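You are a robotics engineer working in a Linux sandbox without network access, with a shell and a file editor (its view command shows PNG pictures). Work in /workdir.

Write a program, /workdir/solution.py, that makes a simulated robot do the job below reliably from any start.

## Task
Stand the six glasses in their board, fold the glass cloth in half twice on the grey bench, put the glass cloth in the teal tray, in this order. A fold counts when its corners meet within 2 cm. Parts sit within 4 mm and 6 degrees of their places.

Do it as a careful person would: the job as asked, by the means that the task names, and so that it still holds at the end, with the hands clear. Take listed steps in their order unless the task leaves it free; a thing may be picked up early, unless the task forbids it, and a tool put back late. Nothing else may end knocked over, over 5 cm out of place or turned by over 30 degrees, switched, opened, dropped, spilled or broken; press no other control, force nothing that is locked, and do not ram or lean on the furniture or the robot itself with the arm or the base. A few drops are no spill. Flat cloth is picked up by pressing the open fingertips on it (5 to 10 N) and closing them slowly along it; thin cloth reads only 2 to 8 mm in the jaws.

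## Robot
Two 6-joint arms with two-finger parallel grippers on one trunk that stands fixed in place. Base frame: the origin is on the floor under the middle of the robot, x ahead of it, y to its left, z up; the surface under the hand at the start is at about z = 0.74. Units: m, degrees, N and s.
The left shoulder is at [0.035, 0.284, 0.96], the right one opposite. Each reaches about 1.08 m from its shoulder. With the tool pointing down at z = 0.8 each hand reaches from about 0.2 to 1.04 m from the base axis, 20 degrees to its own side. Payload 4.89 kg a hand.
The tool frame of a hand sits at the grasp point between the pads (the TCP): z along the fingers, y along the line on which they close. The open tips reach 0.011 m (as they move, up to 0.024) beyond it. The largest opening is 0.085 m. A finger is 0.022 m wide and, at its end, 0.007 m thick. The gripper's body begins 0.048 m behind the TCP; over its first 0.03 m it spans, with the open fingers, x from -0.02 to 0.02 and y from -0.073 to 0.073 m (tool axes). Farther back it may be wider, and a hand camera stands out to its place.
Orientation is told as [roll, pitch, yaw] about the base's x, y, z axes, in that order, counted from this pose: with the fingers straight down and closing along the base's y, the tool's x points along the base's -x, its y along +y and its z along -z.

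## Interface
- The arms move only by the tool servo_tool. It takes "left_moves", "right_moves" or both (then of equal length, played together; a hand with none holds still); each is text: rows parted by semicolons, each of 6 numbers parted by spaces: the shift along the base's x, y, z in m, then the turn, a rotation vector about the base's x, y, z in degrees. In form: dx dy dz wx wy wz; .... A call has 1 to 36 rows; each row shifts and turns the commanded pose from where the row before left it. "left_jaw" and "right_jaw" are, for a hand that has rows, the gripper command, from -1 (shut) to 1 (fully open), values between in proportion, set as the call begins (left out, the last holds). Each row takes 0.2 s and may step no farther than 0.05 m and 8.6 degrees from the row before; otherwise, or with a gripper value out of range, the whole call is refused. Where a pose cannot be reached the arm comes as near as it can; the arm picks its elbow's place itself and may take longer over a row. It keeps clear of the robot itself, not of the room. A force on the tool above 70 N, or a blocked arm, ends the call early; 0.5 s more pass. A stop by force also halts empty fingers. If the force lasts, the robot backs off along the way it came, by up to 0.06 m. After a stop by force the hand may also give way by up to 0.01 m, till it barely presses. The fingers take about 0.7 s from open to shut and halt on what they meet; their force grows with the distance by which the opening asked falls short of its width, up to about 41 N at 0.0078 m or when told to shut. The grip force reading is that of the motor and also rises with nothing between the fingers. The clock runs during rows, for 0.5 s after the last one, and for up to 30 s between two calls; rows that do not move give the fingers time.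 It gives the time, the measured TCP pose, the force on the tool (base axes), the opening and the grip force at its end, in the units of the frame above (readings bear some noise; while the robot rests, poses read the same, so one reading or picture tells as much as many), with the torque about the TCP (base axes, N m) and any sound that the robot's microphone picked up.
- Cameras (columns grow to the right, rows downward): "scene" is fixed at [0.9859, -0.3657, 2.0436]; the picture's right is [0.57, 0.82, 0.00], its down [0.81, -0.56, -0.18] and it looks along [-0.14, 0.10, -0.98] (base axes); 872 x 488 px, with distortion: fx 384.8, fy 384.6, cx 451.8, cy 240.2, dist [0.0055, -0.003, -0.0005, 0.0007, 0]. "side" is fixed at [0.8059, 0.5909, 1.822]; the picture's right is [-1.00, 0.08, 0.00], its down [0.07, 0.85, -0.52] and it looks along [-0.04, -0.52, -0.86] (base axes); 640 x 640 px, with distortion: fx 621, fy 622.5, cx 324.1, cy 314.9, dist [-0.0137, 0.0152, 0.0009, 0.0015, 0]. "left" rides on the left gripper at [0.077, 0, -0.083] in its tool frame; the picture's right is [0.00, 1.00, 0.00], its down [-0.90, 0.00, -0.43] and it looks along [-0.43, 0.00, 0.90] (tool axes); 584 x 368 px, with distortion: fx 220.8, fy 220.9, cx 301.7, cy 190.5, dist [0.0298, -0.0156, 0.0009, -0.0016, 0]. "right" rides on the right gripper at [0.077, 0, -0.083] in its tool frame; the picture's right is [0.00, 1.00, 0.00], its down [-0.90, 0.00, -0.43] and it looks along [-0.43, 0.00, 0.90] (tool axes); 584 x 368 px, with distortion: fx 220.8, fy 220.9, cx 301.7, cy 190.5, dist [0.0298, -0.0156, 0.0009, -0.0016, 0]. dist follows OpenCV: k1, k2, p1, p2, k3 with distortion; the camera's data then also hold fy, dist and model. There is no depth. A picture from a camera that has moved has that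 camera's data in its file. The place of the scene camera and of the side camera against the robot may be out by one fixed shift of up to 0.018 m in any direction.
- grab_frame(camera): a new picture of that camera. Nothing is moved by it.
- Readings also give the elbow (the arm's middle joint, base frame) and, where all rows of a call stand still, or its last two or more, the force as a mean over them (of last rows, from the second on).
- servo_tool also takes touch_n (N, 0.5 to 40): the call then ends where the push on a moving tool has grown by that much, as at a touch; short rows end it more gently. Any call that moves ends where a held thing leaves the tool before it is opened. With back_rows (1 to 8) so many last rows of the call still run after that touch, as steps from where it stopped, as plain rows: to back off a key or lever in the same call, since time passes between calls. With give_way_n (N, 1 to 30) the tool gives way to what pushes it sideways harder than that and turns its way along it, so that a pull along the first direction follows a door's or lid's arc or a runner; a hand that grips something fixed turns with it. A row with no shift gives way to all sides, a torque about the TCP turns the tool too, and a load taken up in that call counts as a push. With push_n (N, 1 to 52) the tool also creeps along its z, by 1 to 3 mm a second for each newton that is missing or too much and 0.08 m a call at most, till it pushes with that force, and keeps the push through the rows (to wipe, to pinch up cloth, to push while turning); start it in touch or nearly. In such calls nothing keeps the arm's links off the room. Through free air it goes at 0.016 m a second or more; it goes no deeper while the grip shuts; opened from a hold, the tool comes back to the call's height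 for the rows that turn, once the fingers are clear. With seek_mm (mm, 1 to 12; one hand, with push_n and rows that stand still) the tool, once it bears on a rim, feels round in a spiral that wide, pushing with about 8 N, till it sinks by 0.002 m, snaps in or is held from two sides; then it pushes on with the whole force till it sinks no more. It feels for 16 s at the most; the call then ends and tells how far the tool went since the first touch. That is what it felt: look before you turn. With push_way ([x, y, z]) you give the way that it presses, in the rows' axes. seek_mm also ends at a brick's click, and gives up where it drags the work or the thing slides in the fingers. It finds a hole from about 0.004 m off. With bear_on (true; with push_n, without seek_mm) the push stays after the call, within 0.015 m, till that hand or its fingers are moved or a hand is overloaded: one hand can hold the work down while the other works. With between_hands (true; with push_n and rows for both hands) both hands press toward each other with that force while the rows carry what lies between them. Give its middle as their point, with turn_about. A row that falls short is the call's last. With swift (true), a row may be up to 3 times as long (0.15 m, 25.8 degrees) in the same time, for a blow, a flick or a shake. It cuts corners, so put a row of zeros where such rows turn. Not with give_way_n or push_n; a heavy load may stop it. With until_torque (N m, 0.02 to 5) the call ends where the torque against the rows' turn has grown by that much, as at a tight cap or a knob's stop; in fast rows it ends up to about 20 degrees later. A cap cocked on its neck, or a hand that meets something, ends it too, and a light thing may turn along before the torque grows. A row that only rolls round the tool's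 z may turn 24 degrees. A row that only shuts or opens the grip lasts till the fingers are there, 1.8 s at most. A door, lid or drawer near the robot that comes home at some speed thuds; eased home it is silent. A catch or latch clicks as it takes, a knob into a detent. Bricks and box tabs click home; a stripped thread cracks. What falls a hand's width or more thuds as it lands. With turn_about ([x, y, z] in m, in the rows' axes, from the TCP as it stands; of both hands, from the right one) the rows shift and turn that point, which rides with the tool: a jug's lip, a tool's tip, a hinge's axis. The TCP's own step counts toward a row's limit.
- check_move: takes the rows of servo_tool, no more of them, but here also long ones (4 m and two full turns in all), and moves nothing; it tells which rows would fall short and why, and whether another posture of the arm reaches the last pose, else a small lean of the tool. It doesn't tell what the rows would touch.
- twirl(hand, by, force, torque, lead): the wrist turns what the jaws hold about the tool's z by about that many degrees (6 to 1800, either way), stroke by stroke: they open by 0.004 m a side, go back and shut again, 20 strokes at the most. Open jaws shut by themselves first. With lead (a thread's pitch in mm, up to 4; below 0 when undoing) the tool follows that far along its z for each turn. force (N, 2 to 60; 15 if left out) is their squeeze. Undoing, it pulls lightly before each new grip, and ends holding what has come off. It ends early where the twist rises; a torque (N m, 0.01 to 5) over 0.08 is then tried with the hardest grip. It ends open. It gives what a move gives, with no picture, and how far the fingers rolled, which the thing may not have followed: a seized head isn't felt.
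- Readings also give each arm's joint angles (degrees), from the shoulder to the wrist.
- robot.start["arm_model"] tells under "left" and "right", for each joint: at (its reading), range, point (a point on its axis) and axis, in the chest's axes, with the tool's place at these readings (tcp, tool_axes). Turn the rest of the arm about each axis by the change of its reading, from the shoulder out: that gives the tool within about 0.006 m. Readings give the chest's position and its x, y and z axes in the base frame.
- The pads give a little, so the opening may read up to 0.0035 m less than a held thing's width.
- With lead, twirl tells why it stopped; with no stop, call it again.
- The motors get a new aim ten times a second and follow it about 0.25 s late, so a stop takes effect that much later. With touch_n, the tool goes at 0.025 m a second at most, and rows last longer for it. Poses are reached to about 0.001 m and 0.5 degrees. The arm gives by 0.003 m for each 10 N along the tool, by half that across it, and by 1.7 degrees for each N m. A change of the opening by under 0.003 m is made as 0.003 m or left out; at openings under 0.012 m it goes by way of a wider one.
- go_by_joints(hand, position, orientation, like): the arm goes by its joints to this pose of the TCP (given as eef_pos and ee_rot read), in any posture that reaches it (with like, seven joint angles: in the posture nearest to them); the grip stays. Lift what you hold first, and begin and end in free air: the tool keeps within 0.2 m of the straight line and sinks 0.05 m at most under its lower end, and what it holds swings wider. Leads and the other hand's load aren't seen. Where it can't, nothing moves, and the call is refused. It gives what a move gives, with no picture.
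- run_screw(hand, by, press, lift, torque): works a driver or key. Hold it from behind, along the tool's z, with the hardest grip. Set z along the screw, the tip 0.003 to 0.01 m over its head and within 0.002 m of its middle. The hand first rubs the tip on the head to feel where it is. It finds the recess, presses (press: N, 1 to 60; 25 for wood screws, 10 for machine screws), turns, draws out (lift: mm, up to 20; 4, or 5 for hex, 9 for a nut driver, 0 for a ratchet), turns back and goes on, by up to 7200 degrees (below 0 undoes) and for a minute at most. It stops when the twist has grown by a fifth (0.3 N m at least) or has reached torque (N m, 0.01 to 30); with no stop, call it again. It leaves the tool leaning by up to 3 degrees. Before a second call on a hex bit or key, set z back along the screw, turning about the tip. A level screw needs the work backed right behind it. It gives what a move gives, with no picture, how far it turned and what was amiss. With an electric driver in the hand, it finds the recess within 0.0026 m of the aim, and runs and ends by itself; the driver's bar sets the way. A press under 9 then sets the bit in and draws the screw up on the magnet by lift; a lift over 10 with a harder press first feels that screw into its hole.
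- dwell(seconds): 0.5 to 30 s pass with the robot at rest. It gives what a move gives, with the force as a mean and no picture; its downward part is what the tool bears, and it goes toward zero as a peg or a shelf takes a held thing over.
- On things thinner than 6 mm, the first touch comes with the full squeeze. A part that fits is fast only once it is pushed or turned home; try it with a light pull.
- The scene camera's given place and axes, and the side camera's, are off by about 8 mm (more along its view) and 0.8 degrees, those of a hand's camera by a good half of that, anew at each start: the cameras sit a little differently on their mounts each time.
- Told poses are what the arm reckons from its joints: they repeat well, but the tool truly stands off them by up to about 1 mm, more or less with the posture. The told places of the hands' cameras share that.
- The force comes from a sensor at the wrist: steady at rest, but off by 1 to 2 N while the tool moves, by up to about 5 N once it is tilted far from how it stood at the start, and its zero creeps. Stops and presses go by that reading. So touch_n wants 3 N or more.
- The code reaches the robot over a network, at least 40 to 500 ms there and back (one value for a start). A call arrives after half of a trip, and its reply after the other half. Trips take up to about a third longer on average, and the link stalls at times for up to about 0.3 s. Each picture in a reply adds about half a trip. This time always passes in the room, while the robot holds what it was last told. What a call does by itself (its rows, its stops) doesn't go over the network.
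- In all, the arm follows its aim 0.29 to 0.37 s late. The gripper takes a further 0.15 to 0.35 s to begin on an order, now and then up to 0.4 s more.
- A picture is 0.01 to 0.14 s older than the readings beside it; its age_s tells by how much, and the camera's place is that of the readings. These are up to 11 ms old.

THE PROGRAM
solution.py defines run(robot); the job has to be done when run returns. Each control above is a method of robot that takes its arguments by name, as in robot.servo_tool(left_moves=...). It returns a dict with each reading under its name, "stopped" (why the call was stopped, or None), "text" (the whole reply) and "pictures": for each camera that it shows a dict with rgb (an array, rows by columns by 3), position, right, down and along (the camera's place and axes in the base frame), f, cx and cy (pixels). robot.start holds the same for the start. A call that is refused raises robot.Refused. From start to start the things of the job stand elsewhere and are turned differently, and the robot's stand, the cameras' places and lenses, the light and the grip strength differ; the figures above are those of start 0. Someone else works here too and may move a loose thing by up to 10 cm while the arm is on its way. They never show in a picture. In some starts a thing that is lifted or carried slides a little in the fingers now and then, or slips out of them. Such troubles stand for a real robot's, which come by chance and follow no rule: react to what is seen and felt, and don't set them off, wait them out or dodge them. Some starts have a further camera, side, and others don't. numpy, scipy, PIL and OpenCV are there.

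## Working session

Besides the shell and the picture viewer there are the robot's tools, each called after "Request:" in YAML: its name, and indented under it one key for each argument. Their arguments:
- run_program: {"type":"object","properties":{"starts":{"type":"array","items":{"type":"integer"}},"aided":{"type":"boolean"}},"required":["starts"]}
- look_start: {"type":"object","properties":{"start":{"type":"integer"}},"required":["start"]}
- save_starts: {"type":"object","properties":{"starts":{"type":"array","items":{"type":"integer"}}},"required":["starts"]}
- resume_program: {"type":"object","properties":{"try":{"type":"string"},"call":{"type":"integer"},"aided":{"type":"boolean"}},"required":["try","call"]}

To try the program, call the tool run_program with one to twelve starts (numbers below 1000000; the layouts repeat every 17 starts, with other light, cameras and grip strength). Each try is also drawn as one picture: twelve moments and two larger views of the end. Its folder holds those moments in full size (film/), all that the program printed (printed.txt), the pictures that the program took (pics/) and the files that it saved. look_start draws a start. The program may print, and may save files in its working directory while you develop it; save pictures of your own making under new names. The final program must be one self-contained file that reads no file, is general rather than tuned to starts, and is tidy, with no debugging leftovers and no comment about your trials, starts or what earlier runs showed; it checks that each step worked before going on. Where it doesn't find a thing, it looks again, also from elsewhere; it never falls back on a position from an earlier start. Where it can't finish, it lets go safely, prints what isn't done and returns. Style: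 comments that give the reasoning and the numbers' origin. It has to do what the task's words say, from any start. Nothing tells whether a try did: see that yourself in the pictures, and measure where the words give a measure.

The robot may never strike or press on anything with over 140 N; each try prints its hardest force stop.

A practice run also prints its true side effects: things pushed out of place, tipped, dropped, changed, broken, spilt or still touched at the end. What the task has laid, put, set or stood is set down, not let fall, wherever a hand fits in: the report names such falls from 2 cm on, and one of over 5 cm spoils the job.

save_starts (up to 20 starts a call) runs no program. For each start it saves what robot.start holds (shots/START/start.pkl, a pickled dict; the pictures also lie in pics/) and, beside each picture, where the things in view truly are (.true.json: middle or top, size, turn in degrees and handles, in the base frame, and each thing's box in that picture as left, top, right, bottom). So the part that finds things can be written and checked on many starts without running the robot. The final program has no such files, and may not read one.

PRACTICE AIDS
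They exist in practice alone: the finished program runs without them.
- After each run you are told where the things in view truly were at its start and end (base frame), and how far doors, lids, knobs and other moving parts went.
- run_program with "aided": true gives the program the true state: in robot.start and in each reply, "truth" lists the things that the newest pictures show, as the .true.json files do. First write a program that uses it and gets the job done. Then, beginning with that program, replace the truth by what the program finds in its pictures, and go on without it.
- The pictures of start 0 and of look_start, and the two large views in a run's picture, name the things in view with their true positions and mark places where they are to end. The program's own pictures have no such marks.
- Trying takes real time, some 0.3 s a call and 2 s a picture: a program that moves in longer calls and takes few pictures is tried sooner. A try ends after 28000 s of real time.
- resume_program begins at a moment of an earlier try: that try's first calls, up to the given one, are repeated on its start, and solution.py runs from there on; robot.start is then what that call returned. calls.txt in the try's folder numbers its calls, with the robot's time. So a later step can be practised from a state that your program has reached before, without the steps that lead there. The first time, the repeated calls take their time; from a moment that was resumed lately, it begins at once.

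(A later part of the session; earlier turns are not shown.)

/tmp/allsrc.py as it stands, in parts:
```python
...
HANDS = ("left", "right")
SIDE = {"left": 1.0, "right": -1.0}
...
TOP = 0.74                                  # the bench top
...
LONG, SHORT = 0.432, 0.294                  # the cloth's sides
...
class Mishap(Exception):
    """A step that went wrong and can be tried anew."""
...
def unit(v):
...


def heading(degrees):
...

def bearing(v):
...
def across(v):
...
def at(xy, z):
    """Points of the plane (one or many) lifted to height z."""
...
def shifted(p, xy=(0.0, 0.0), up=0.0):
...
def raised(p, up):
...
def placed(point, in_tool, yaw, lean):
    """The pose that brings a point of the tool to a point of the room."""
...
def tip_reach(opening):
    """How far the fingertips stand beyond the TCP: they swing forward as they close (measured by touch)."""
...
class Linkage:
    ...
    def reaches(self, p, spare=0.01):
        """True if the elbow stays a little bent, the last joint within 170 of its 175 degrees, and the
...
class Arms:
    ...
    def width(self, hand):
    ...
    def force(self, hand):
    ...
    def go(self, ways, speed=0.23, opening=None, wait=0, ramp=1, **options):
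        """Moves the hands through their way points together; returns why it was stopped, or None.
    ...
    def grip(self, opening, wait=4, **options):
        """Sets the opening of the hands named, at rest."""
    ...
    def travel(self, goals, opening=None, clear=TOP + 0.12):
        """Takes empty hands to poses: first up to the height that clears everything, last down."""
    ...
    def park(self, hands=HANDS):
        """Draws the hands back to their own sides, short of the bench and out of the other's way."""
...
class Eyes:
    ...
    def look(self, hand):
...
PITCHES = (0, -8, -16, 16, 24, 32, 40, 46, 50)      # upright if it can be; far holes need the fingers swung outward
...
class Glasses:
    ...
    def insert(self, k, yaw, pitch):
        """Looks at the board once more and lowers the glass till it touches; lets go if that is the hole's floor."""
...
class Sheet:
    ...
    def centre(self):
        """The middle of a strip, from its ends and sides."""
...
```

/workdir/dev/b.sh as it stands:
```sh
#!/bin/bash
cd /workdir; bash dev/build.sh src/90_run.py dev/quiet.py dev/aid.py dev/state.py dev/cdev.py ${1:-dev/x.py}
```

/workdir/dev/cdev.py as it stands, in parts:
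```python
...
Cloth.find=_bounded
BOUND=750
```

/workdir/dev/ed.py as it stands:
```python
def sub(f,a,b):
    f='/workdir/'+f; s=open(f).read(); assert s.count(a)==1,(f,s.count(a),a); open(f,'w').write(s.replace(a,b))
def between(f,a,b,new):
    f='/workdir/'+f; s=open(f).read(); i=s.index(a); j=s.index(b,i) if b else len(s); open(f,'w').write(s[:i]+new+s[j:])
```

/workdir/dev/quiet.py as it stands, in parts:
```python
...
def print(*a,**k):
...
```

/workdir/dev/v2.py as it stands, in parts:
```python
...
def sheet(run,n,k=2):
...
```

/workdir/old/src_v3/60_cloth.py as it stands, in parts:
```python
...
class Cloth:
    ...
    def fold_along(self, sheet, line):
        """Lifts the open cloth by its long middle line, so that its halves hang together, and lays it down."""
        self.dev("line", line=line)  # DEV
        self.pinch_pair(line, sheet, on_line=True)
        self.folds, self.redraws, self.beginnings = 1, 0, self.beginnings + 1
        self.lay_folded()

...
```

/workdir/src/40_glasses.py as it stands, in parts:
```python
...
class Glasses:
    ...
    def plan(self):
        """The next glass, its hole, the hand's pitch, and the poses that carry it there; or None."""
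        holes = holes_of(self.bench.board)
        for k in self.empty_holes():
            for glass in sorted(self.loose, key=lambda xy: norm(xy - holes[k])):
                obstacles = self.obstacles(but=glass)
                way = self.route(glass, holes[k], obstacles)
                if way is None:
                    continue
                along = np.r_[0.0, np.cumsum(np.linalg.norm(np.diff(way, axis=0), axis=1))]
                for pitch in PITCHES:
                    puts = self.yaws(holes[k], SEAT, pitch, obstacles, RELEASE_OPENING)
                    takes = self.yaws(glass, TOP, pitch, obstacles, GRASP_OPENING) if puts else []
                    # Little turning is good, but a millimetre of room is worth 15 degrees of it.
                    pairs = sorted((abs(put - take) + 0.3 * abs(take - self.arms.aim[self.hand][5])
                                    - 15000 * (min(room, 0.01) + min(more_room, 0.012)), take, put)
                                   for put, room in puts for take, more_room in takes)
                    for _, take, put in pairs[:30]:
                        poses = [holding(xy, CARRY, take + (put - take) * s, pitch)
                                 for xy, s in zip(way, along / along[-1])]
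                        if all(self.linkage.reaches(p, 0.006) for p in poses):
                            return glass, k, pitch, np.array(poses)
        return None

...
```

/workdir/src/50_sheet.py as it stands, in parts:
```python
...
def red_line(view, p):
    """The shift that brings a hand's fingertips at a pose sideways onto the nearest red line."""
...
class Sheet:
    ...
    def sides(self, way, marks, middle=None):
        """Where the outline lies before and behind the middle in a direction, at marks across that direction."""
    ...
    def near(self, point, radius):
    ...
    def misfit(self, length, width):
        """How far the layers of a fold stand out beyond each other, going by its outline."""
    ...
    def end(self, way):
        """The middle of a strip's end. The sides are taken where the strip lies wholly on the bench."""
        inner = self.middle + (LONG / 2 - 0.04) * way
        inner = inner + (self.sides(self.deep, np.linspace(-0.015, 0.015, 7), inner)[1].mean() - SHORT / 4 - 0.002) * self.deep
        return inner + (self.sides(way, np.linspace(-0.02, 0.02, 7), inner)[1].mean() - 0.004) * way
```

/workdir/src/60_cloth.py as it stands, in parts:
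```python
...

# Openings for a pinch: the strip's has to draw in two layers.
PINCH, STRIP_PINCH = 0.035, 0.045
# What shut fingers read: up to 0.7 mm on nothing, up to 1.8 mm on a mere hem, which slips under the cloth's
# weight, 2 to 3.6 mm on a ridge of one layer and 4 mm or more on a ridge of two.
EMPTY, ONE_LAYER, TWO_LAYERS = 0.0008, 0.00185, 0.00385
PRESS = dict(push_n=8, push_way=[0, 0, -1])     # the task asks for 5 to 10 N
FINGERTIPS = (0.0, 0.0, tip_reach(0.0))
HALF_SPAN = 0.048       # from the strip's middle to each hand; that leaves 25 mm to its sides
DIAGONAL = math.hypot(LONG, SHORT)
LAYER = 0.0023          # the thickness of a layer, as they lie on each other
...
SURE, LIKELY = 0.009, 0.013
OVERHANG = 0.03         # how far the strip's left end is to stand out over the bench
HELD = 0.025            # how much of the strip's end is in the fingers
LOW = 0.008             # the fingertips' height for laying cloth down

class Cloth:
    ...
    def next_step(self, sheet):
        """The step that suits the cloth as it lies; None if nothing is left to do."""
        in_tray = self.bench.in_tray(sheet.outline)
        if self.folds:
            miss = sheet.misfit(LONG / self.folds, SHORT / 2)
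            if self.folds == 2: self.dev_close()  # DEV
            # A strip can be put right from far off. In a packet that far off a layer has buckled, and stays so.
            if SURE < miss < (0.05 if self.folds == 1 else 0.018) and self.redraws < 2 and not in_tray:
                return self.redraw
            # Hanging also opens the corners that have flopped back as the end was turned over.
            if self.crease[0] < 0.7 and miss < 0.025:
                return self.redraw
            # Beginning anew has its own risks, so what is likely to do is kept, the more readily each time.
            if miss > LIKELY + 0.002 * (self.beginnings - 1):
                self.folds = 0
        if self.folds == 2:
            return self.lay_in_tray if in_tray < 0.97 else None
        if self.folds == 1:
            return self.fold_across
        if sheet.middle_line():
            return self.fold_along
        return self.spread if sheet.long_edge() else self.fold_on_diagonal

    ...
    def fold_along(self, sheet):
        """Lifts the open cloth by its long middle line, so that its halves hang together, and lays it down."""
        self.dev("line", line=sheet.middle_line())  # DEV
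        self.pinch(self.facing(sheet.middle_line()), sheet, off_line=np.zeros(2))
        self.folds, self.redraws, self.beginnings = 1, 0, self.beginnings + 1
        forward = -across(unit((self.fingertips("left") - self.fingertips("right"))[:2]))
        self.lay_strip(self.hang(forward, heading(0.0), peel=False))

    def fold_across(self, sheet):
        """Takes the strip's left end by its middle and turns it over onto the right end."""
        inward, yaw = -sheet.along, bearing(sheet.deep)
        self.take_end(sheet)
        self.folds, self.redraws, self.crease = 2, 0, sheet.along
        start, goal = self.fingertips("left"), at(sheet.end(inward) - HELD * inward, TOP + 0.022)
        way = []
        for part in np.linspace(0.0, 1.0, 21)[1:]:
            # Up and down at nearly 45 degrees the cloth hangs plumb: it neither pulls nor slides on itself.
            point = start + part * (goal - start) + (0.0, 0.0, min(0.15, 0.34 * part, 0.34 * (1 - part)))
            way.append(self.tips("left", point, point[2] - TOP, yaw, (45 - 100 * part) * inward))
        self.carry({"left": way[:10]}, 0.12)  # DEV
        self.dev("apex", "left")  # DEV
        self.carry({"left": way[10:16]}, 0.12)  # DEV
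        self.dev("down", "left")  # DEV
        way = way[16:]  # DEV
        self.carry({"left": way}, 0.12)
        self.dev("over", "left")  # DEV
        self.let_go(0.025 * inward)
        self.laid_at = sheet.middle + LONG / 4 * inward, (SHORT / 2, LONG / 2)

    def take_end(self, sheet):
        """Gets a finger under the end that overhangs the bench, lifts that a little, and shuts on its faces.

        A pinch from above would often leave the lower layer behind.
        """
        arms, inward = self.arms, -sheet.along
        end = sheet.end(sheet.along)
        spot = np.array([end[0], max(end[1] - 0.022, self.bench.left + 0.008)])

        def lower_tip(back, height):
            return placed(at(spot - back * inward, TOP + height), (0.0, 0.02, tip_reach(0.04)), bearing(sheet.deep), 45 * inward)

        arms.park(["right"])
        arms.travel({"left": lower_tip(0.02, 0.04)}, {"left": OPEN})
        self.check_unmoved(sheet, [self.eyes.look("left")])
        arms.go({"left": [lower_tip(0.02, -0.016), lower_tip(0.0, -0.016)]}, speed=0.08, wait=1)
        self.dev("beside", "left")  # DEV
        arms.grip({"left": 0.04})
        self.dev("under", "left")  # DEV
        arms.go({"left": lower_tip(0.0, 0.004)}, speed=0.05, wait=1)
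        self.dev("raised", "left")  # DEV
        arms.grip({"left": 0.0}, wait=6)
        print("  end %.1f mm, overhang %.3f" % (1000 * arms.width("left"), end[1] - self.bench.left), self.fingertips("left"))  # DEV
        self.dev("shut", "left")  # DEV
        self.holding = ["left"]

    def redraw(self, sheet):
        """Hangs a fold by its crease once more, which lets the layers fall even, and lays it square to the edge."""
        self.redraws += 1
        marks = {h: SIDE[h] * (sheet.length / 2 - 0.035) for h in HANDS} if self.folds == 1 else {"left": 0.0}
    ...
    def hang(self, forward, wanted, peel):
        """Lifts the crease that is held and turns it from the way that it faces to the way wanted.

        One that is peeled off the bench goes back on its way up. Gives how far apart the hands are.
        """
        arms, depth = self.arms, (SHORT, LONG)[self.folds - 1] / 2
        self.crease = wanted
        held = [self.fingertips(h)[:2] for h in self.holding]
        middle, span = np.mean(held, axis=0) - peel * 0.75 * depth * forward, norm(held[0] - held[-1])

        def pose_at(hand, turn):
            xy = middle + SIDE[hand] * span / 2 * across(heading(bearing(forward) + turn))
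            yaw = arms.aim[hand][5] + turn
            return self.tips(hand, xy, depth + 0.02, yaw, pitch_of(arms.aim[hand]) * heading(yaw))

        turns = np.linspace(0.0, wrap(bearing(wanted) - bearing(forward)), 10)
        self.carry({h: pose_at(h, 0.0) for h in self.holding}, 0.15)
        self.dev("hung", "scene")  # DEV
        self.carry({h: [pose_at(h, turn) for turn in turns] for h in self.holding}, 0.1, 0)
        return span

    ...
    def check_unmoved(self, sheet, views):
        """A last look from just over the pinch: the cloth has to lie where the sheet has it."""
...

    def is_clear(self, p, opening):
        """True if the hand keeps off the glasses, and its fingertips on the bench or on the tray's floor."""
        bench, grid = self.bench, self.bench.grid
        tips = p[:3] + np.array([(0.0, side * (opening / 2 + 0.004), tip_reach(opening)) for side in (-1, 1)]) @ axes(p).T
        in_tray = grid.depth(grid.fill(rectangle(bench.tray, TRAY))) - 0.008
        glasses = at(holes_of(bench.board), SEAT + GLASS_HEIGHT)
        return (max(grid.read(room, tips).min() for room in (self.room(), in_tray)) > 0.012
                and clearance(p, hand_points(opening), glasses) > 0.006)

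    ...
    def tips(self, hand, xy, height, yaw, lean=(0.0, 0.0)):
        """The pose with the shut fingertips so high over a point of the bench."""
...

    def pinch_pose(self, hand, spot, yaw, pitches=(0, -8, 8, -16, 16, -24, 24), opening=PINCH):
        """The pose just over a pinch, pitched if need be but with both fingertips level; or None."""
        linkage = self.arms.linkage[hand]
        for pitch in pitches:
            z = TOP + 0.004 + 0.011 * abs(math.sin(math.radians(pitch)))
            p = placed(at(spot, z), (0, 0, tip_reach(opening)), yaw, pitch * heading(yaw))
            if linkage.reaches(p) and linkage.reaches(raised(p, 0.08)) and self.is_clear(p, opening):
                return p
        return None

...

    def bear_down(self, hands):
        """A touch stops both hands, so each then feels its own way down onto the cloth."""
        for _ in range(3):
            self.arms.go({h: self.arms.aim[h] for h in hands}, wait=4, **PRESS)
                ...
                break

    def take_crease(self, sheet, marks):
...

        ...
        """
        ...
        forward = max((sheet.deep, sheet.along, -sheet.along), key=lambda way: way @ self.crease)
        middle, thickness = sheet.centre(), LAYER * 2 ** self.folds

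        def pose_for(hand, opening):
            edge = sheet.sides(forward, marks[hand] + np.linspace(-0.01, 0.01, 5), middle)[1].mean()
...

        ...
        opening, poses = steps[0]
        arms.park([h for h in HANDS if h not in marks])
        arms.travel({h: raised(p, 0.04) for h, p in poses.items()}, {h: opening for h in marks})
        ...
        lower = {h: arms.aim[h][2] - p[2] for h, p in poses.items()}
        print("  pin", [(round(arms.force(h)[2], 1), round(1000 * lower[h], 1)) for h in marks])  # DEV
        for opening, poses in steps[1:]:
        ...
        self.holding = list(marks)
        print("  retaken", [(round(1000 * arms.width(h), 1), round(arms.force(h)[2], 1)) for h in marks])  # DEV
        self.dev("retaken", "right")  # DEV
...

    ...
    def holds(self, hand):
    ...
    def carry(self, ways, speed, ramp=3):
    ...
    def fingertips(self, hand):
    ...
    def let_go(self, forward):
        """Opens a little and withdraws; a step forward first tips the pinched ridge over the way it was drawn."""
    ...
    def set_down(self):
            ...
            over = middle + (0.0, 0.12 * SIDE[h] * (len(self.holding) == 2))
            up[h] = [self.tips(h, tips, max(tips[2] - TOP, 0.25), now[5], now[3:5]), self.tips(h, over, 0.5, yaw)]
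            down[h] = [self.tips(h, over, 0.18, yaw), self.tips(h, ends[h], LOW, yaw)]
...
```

```bash
cd /workdir && cat runs/062_start75/log.txt; ls runs/062_start75/pics | grep png | tr '\n' ' '
```

```text
[5 t=457 real=7] found gaps [ 0 -1  2]@[ 0.491 -0.199] [0 0 3]@[0.493 0.238] open 0.51 top 0.75 
  pin [(np.float64(6.2), np.float64(-2.7)), (np.float64(6.8), np.float64(-2.6))]
  retaken [(6.5, np.float64(3.5)), (4.7, np.float64(2.8))]
[15 t=471 real=50] retaken gaps [ 0 -2  2]@[ 0.488 -0.193] [10  2  3]@[0.5  0.24] open 0.47 top 0.757 
[17 t=474 real=64] hung gaps [-13   1   1]@[ 0.488 -0.192] [ -6 -11  13]@[0.471 0.229] open 0.14 top 0.919 
  lane y 0.404 inside 0.015 room 0.135 slant 0
[22 t=486 real=108] drawn gaps [1 5 2]@[0.448 0.197] [22  5  4]@[0.471 0.631] open 0.5 top 0.766 
STRIP 24
[27 t=494 real=121] found gaps [0 5 2]@[0.448 0.197] [22  5  2]@[0.47  0.627] open 0.51 top 0.76 
  oversize [-24.  -4.  -8.  -7.  11.   5.  -5.  -4. -12.] [  4.   4.   4.   4.   3.   3.   3.   4.   4.   3.   3.   3.   6.   3. -36.]
ends [0.5229 0.1914] [0.5106 0.6276] 0.25925514101982117
  moved? gone 0.2 come 1.3 cm2
[32 t=504 real=133] beside gaps [0 5 2]@[0.448 0.197] [22  5  2]@[0.47  0.627] open 0.51 top 0.76 
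[34 t=506 real=140] under gaps [0 5 2]@[0.448 0.197] [-20   2   1]@[0.471 0.62 ] open 0.5 top 0.761 
[36 t=508 real=146] raised gaps [0 5 2]@[0.448 0.197] [13 -3 18]@[0.47  0.621] open 0.5 top 0.765 
  end 3.2 mm, overhang 0.038 [0.5107 0.59   0.7567]
[38 t=510 real=155] shut gaps [0 5 2]@[0.448 0.197] [15 -7 16]@[0.48  0.608] open 0.5 top 0.777 
[40 t=514 real=172] apex gaps [0 5 2]@[0.448 0.197] [ 22 -11   6]@[0.485 0.418] open 0.29 top 0.937 
[42 t=518 real=180] down gaps [0 5 2]@[0.448 0.197] [23 -9  3]@[0.487 0.301] open 0.28 top 0.852 
[44 t=521 real=191] over x[-15 -15   4  26] y[-14 -19  20  12] z[-17 -19  18  16] 3D 62 2D 51 at [0.463 0.211 0.76 ] open 0.26 top 0.783 
[49 t=533 real=205] found x[-11 -11   3  18] y[ 10   5  -5 -11] z[-4 -6  7  2] 3D 36 2D 36 at [0.458 0.187 0.747] open 0.27 top 0.765 
  oversize [10.  9.  9.  9.  9. 10. 10. 12. 12.] [17. 15. 14. 14. 13. 12. 12. 12. 14. 12. 12. 11. 11. 11. 12.]
PACKET 49
  pin [(np.float64(5.9), np.float64(-4.1))]
  retaken [(4.7, np.float64(0.6))]
[59 t=549 real=240] retaken x[-11 -11   2  19] y[ 10   6  -5 -11] z[-4 -6  7  2] 3D 37 2D 36 at [0.459 0.186 0.747] open 0.25 top 0.769 
[61 t=553 real=261] hung x[ -3   5 -11  10] y[  8  26 -21 -13] z[-2 -3  7 -1] 3D 51 2D 50 at [0.465 0.206 0.774] open 0.06 top 0.991 
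  lane y -0.050 inside 0.030 room 0.135 slant 0
[66 t=568 real=323] drawn x[-1 -1  2 -1] y[-2 -2 13 -8] z[-1 -3  2  4] 3D 21 2D 21 at [0.464 0.014 0.744] open 0.26 top 0.766 
[71 t=579 real=335] found x[-1 -1  2 -1] y[-2 -2 13 -8] z[-1 -3  2  4] 3D 21 2D 21 at [0.464 0.014 0.744] open 0.26 top 0.763 
  oversize [2. 4. 5. 2. 2. 2. 2. 2. 4.] [19. 19. 19. 16. 15. 15. 12. 12. 13. 11. 10. 10.  9.  7.  7.]
REDRAWN 71
  tray [-0.0003  0.0002  0.0253] 0.9913793103448276
  moved? gone 0.0 come 7.9 cm2
  pin [(np.float64(6.4), np.float64(-4.6))]
  retaken [(4.3, np.float64(1.8))]
[83 t=596 real=359] retaken x[ 0 -1  2 -1] y[-2 -2 13 -9] z[-1 -3  2  4] 3D 22 2D 22 at [0.463 0.014 0.744] open 0.26 top 0.766 
[85 t=600 real=376] hung x[  8  21 -18 -10] y[  0  -7  16 -10] z[-3 -4  9 -1] 3D 47 2D 45 at [0.484 0.018 0.774] open 0.06 top 0.991 
[90 t=614 real=441] laid x[-1 -2  7 -3] y[-3 -4 16 -8] z[-1 -3 -1  5] 3D 27 2D 26 at [ 0.655 -0.314  0.748] open 0.27 top 0.773 
[95 t=622 real=463] found x[-1 -2  7 -3] y[-3 -4 16 -8] z[-1 -3 -1  5] 3D 27 2D 26 at [ 0.655 -0.314  0.748] open 0.28 top 0.767 
  oversize [-1. -1.  0. -1. -0. -0.  0.  0.  0.] [ 4.  5.  7.  7.  9. 10. 12. 12. 12. 13. 15. 16. 17. 18. 20.]
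done 95 622.3
291_right.png 292_scene.png 293_scene.png 295_left.png 296_right.png 298_left.png 299_right.png 306_right.png 308_scene.png 313_scene.png 317_left.png 318_right.png 321_left.png 323_left.png 325_left.png 327_left.png 329_left.png 332_left.png 334_left.png 336_left.png 341_right.png 344_left.png 352_right.png 354_scene.png 359_scene.png 364_right.png 366_right.png 369_right.png 376_right.png 379_scene.png 384_scene.png 389_right.png 
```

```bash
cd /workdir && python3 - <<'E'
import cv2,numpy as np,glob
d='runs/062_start75/pics/'
F=['332_left','334_left','336_left','341_right','364_right','389_right']
ims=[cv2.resize(np.clip(255*(cv2.imread(d+f+'.png')[20:368,110:490]/255.)**0.7*1.1,0,255).astype(np.uint8),None,fx=1.35,fy=1.35) for f in F]
cv2.imwrite('pics/a.png',np.vstack([np.hstack(ims[i:i+3]) for i in range(0,6,3)]))
E
```

```text
(no output)
```

View /workdir/pics/a.png

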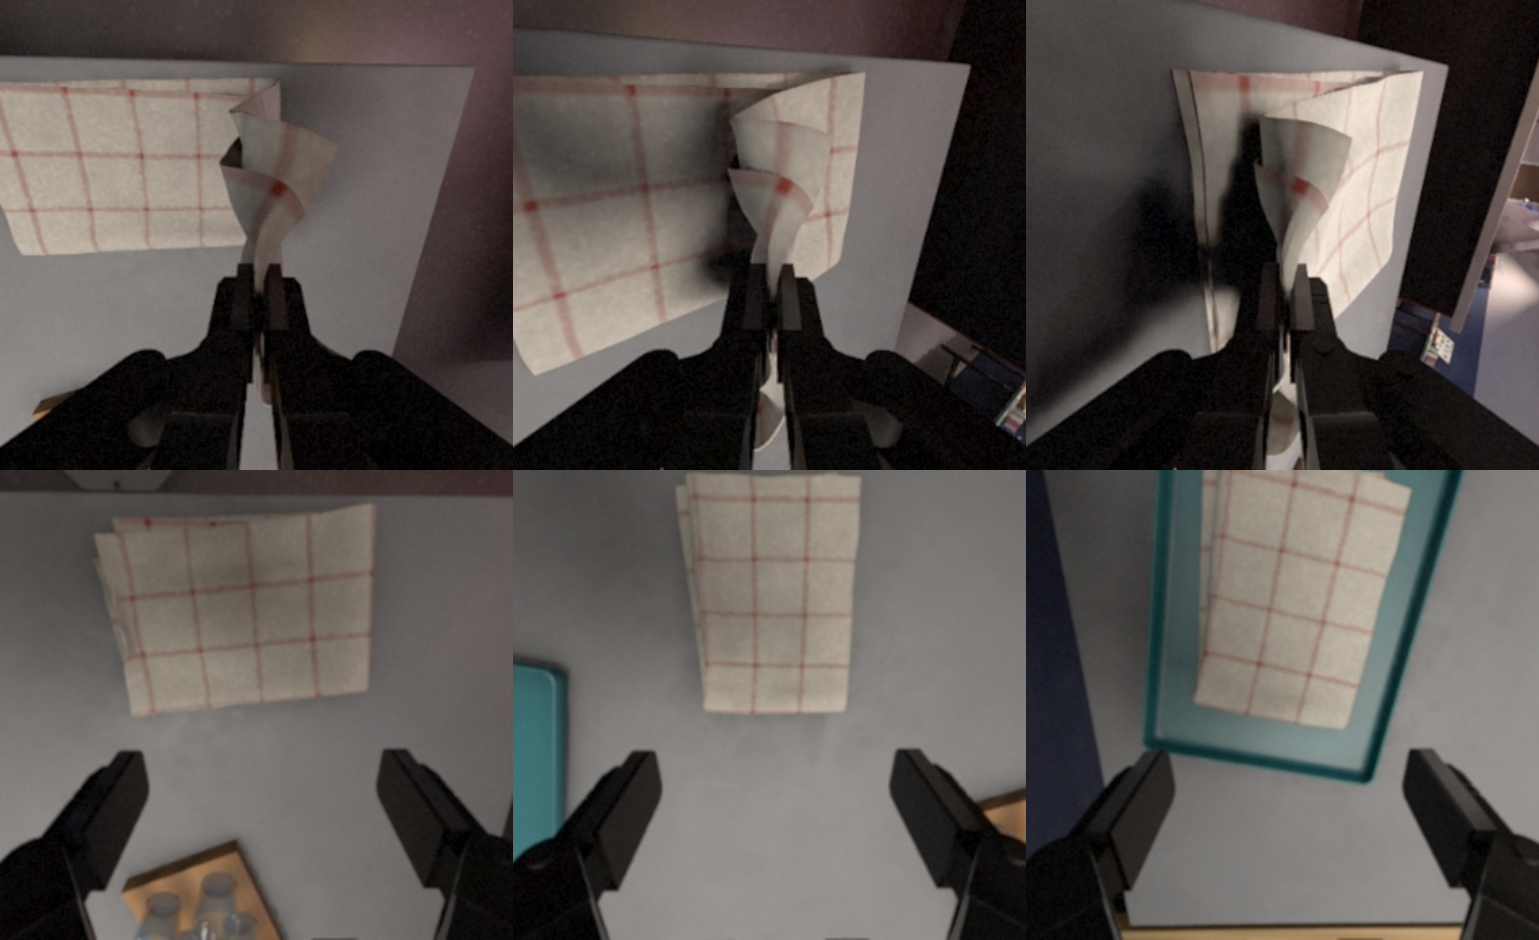

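```bash
cd /workdir && grep -n "mishap" runs/053_start87/log.txt | head -4; grep -B14 -m1 "does not reach" runs/053_start87/log.txt | cut -c1-170; cat dev/x.py; cat dev/cl.sh
```

```text
112:!mishap the left hand does not reach [0.61 0.18]
114:!mishap the left hand does not reach [0.61 0.18 0.74]
116:!mishap the left hand does not reach [0.61 0.18 0.74]
118:!mishap the left hand does not reach [0.61 0.18 0.74]
  flat? crooked 0.003 depth 0.260..0.272 width [0.434 0.434 0.434 0.434 0.436 0.436 0.437 0.438 0.436]
  aim 0.0  aim -2.0  pinch w35 left 2.7 mm 8.9 N right 2.4 mm 7.8 N
[235 t=486 real=1326] hung gaps [19  5  5]@[0.612 0.459] [-6 -7  2]@[0.601 0.029] open 0.12 top 0.92 
  lane y 0.180 inside 0.060 room 0.051 slant 0
[239 t=496 real=1386] drawn gaps [-2 -6  5]@[0.495 0.398] [ 4 -5  3]@[ 0.492 -0.036] open 0.5 top 0.765 
[244 t=505 real=1404] found gaps [-2 -6  5]@[0.495 0.398] [ 4 -5  3]@[ 0.492 -0.036] open 0.51 top 0.751 
  oversize [-1. -2. -1. -1. -1.  1.  1.  1.  2.] [ 3.  4.  3.  1.  1.  1.  1.  1.  1.  1. -0.  0. -1. -0.  1.]
[244 t=505 real=1404] centre err along -0.1 across -7.2 open 0.51 top 0.751 
  pitches 8 25
  moved? gone 0.0 come 39.0 cm2
  aim -3.0  aim 1.0  pinch w45 right 4.3 mm 7.3 N true [-199 -200  203  197] moved [ 15  19 -17 -17] left 2.4 mm 9.6 N true [-202 -196  200  201] moved [ 17  17 -15 -19]
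  pinch w42 left 3.2 mm 8.9 N true [-198 -192] moved [2 2]
  pinch w48 left 3.5 mm 6.7 N true [-197 -191  200  201] moved [ 2  2 -2 -2]
  pinch w36 left 10.5 mm 7.1 N true [-199 -193] moved [1 1]
!mishap the left hand does not reach [0.61 0.18]
_sa=Glasses.stand_all
def _sa2(self): _sa(self); print('GLASSES',self.arms.robot.n)
Glasses.stand_all=_sa2
_run=run
def run(robot):
    r=Spy(robot); _run(r); print('done',r.n,r.t)
#!/bin/bash
# compact cloth log
for d in "$@"; do echo "== $d"; f=$(ls -d /workdir/runs/$d | head -1)/log.txt; (grep -q GLASSES $f && sed -n '/GLASSES/,$p' $f || cat $f) | grep -vE "${X:-GLASSES|done|TROUBLE}" | awk '/span/{l=$0;next} {if(l){print l;l=""} print}' | python3 -c "
import sys,re
for l in sys.stdin:
    l=re.sub(r' real=\d+','',l.rstrip()); l=re.sub(r'(?<![\d.])(-?[01]\.\d+)(?![\d.]* ?(N|mm|cm2|come))',lambda m:'%d'%round(1000*float(m.group(1))),l) if not re.search('pull|err|moved|flaps',l) else l
    l=re.sub(r'(\d\.\d)\d{4,}',r'\1',l); l=re.sub(r'\s+',' ',l).replace(', ',',').replace('[ ','[')
    print(l[:${W:-150}])"; done
```

```bash
cd /workdir && python3 - <<'E'
import sys; sys.path.insert(0,'dev')
from ed import *
F='src/60_cloth.py'
between(F,'        if self.folds:\n            miss =','        if self.folds == 2:\n            return self.lay_in_tray','''        if self.folds:
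            miss = sheet.misfit(LONG / self.folds, SHORT / 2)
            if self.folds == 1:
                ready = 0.02 < sheet.end(sheet.along)[1] - self.bench.left < 0.05 and abs(bearing(sheet.deep)) < 8
            else:
                # A packet is hung at least once: that opens corners which flopped back in the turning.
                ready = self.redraws > 0
            # A strip can be put right from far off. In a packet that far off the crease lies wrong, and stays so.
            if (miss > SURE or not ready) and miss < 0.05 / self.folds and self.redraws < 2 and not in_tray:
                return self.redraw
            # Beginning anew has its own risks, so what is likely to do is kept, the more readily each time.
            if miss > LIKELY + 0.002 * (self.beginnings - 1) or not ready:
                self.folds = 0
''')
sub(F,'''        start, goal = self.fingertips("left"), at(sheet.end(inward) - HELD * inward, TOP + 0.022)
''','''        start = self.fingertips("left")
        held = (start[:2] - sheet.end(sheet.along)) @ inward
        goal = at(sheet.end(inward) - held * inward, TOP + 0.022)
''')
sub(F,'''        self.carry({"left": way[:10]}, 0.12)  # DEV
        self.dev("apex", "left")  # DEV
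        self.carry({"left": way[10:16]}, 0.12)  # DEV
        self.dev("down", "left")  # DEV
        way = way[16:]  # DEV
''','')
sub(F,'''        self.dev("beside", "left")  # DEV
''','')
sub(F,'''        self.dev("raised", "left")  # DEV
''','')
sub(F,'''        self.dev("shut", "left")  # DEV
        self.holding = ["left"]
''','''        self.dev("shut", "left")  # DEV
        self.holding = ["left"]
        if not self.holds("left"):
            self.let_go(0.0)
            raise Mishap("the strip's end was missed")
''')
sub(F,"HELD = 0.025            # how much of the strip's end is in the fingers\n","")
sub(F,'''# Openings for a pinch: the strip's has to draw in two layers.
PINCH, STRIP_PINCH = 0.035, 0.045
# What shut fingers read: up to 0.7 mm on nothing, up to 1.8 mm on a mere hem, which slips under the cloth's
# weight, 2 to 3.6 mm on a ridge of one layer and 4 mm or more on a ridge of two.
EMPTY, ONE_LAYER, TWO_LAYERS = 0.0008, 0.00185, 0.00385
''','''PINCH = 0.035           # the opening for a pinch
# What shut fingers read: up to 0.7 mm on nothing, up to 1.8 mm on a mere hem, which slips under the cloth's
# weight, and 2 mm or more on a ridge.
EMPTY, HEM = 0.0008, 0.00185
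''')
sub(F,"HALF_SPAN = 0.048       # from the strip's middle to each hand; that leaves 25 mm to its sides\n","")
between(F,'    def pinch_pose(self, hand','    def bear_down(self','''    def pinch_pose(self, hand, spot, yaw):
        """The pose just over a pinch, pitched if need be but with both fingertips level; or None."""
        linkage = self.arms.linkage[hand]
        for pitch in (0, -8, 8, -16, 16, -24, 24):
            z = TOP + 0.004 + 0.011 * abs(math.sin(math.radians(pitch)))
            p = placed(at(spot, z), (0, 0, tip_reach(PINCH)), yaw, pitch * heading(yaw))
            if linkage.reaches(p) and linkage.reaches(raised(p, 0.08)) and self.is_clear(p, PINCH):
                return p
        return None

    def pinch(self, spots, sheet, on_line=False):
        """Presses the open fingertips on the cloth and shuts them, again if need be, till they hold a ridge.

        spots maps a hand to a place and a yaw. With on_line, the pinch is set on the nearest red line.
        """
        arms = self.arms
        poses = {h: self.pinch_pose(h, *spot) for h, spot in spots.items()}
        if any(p is None for p in poses.values()):
            raise Mishap("there is no room to pinch the cloth")
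        arms.travel({h: raised(p, 0.04) for h, p in poses.items()}, {h: PINCH for h in poses})
        views = {h: self.eyes.look(h) for h in poses}
        self.check_unmoved(sheet, list(views.values()))
        if on_line:
            poses = {h: shifted(p, red_line(views[h], p)) for h, p in poses.items()}
        self.holding = list(poses)
        self.press(poses, PINCH)
        for opening, hand in itertools.product((PINCH + 0.006, PINCH + 0.012, PINCH + 0.012), poses):
            if arms.width(hand) <= HEM:
                self.unpinch({hand: poses[hand]}, opening)
                if not on_line:
                    poses[hand] = shifted(poses[hand], 0.005 * unit(sheet.near(poses[hand][:2], 0.06).mean(0) - poses[hand][:2]))
                self.press({hand: poses[hand]}, opening)
        if min(map(arms.width, poses)) <= HEM:
            self.unpinch(poses, PINCH + 0.006)
            self.holding = []
            raise Mishap("the pinch missed")

    def unpinch(self, poses, opening):
        """Opened while they press, the fingertips lay back what they had drawn in."""
        self.arms.grip({h: opening for h in poses}, wait=3, **PRESS)
        self.arms.go({h: raised(p, 0.04) for h, p in poses.items()}, speed=0.1, wait=1)

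    def press(self, poses, opening):
        arms = self.arms
        arms.go({h: raised(p, 0.008) for h, p in poses.items()}, speed=0.1, opening={h: opening for h in poses}, wait=1)
        arms.go(poses, ramp=0, touch_n=6)
        self.bear_down(poses)
        arms.grip({h: 0.0 for h in poses}, wait=1, **PRESS)
        print("  pinch w%.0f" % (1000 * opening), ["%.1f" % (1000 * arms.width(h)) for h in poses])  # DEV

''')
sub(F,'sheet, off_line=np.zeros(2))','sheet, on_line=True)')
sub(F,'now[5], now[3:5]), self.tips(h, over, 0.5, yaw)]','now[5]), self.tips(h, over, 0.5, yaw)]')
sub(F,'''[(round(arms.force(h)[2], 1), round(1000 * lower[h], 1)) for h in marks])''','''["%.1f N %.1f" % (arms.force(h)[2], 1000 * lower[h]) for h in marks])''')
sub(F,'''[(round(1000 * arms.width(h), 1), round(arms.force(h)[2], 1)) for h in marks])''','''["%.1f mm %.1f N" % (1000 * arms.width(h), arms.force(h)[2]) for h in marks])''')
sub(F,'''        self.dev("hung", "scene")  # DEV
''','')
sub('src/50_sheet.py','''        """The middle of a strip's end. The sides are taken where the strip lies wholly on the bench."""
        inner = self.middle + (LONG / 2 - 0.04) * way
        inner = inner + (self.sides(self.deep, np.linspace(-0.015, 0.015, 7), inner)[1].mean() - SHORT / 4 - 0.002) * self.deep
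''','''        """The middle of a strip's end, going by the open side: on the crease the fingers have left pleats."""
        inner = self.middle + (LONG / 2 - 0.04) * way
        inner = inner + (self.sides(self.deep, np.linspace(-0.015, 0.015, 7), inner)[0].mean() + SHORT / 4 + 0.002) * self.deep
''')
E
sed -i 's/^BOUND=750/BOUND=600/' dev/cdev.py; bash dev/b.sh; python3 dev/mock3.py 0 | grep -c laid;  python3 dev/mock2.py 15 | tail -3; grep -n "ONE_LAYER\|HALF_SPAN\|STRIP_PINCH\|TWO_LAYERS\|HELD" src/*.py
```

```text
17
  span 0.439 pull 0.0
the hands do not hold the corners that they should
  lane y 0.140 inside 0.060 room 0.052 slant 0
Traceback (most recent call last):
  File "/workdir/dev/mock2.py", line 19, in <module>
    shape[0]=rectangle((*m,90),(LONG,SHORT/2+0.004)); C.folds=1; C.redraw(C.find()); step(C.find())
                                                                 ~~~~~~~~^^^^^^^^^^
  File "solution.py", line 1524, in redraw
    span = self.hang(self.take_crease(sheet, marks), heading(0.0), peel=True)
                     ~~~~~~~~~~~~~~~~^^^^^^^^^^^^^^
  File "solution.py", line 1741, in take_crease
    steps = [(opening, {h: pose_for(h, opening) for h in marks}) for opening in (0.038, 0.026, 0.014, 0.0)]
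                           ~~~~~~~~^^^^^^^^^^^^
  File "solution.py", line 1738, in pose_for
    raise Mishap("there is no room to take the crease")
Mishap: there is no room to take the crease
```

```bash
cd /workdir && python3 - <<'E'
import sys; sys.path.insert(0,'dev')
from ed import *
F='src/60_cloth.py'
between(F,'        def pose_for(hand, opening):','        arms.park([h for h in HANDS if h not in marks])','''        openings = (0.038, 0.026, 0.014, 0.0)

        def poses_for(hand):
            edge = sheet.sides(forward, marks[hand] + np.linspace(-0.01, 0.01, 5), middle)[1].mean()
            pin = middle + marks[hand] * across(forward) + (edge - 0.026) * forward
            yaw = bearing(forward) - 90 * SIDE[hand]
            for pitch in PITCHES:
                # Rolled by a degree for each millimetre of cloth, the scooping finger skims the bench.
                lean = pitch * heading(yaw) - 900 * thickness * forward
                point = at(pin, TOP + thickness - 0.002 + 0.011 * abs(math.sin(math.radians(pitch))))
                way = [placed(point, (0.0, -SIDE[hand] * opening / 2, tip_reach(opening)), yaw, lean) for opening in openings]
                if self.is_feasible(hand, way[0], openings[0]):
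                    return way
            raise Mishap("there is no room to take the crease")

        ways = {h: poses_for(h) for h in marks}
        steps = [(opening, {h: way[k] for h, way in ways.items()}) for k, opening in enumerate(openings)]
        opening, poses = steps[0]
''')
sub(F,'''        linkage = self.arms.linkage[hand]
        for pitch in (0, -8, 8, -16, 16, -24, 24):
''','''        for pitch in PITCHES:
''')
sub(F,'''            if linkage.reaches(p) and linkage.reaches(raised(p, 0.08)) and self.is_clear(p, PINCH):
''','''            if self.is_feasible(hand, p, PINCH):
''')
sub(F,'''    def is_clear(self, p, opening):
        """True if the hand keeps off the glasses, and its fingertips on the bench or on the tray's floor."""
        bench, grid = self.bench, self.bench.grid
''','''    def is_feasible(self, hand, p, opening):
        """True if the hand gets there and keeps off the glasses, its fingertips on the bench or the tray's floor."""
        bench, grid, linkage = self.bench, self.bench.grid, self.arms.linkage[hand]
        if not (linkage.reaches(p) and linkage.reaches(raised(p, 0.08))):
            return False
''')
sub(F,'''PRESS = dict(''','''PITCHES = (0, -8, 8, -16, 16, -24, 24)      # tried in turn where an upright hand does not reach or fit
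PRESS = dict(''')
sub(F,"thickness = sheet.centre(), LAYER * 2 ** self.folds\n\n        openings","thickness = sheet.centre(), LAYER * 2 ** self.folds\n        openings")
E
bash dev/b.sh; python3 dev/mock3.py 0 | cut -c1-20,55- | grep -v "laid"; grep -n is_clear src/*.py
```

```text
(no output)
```

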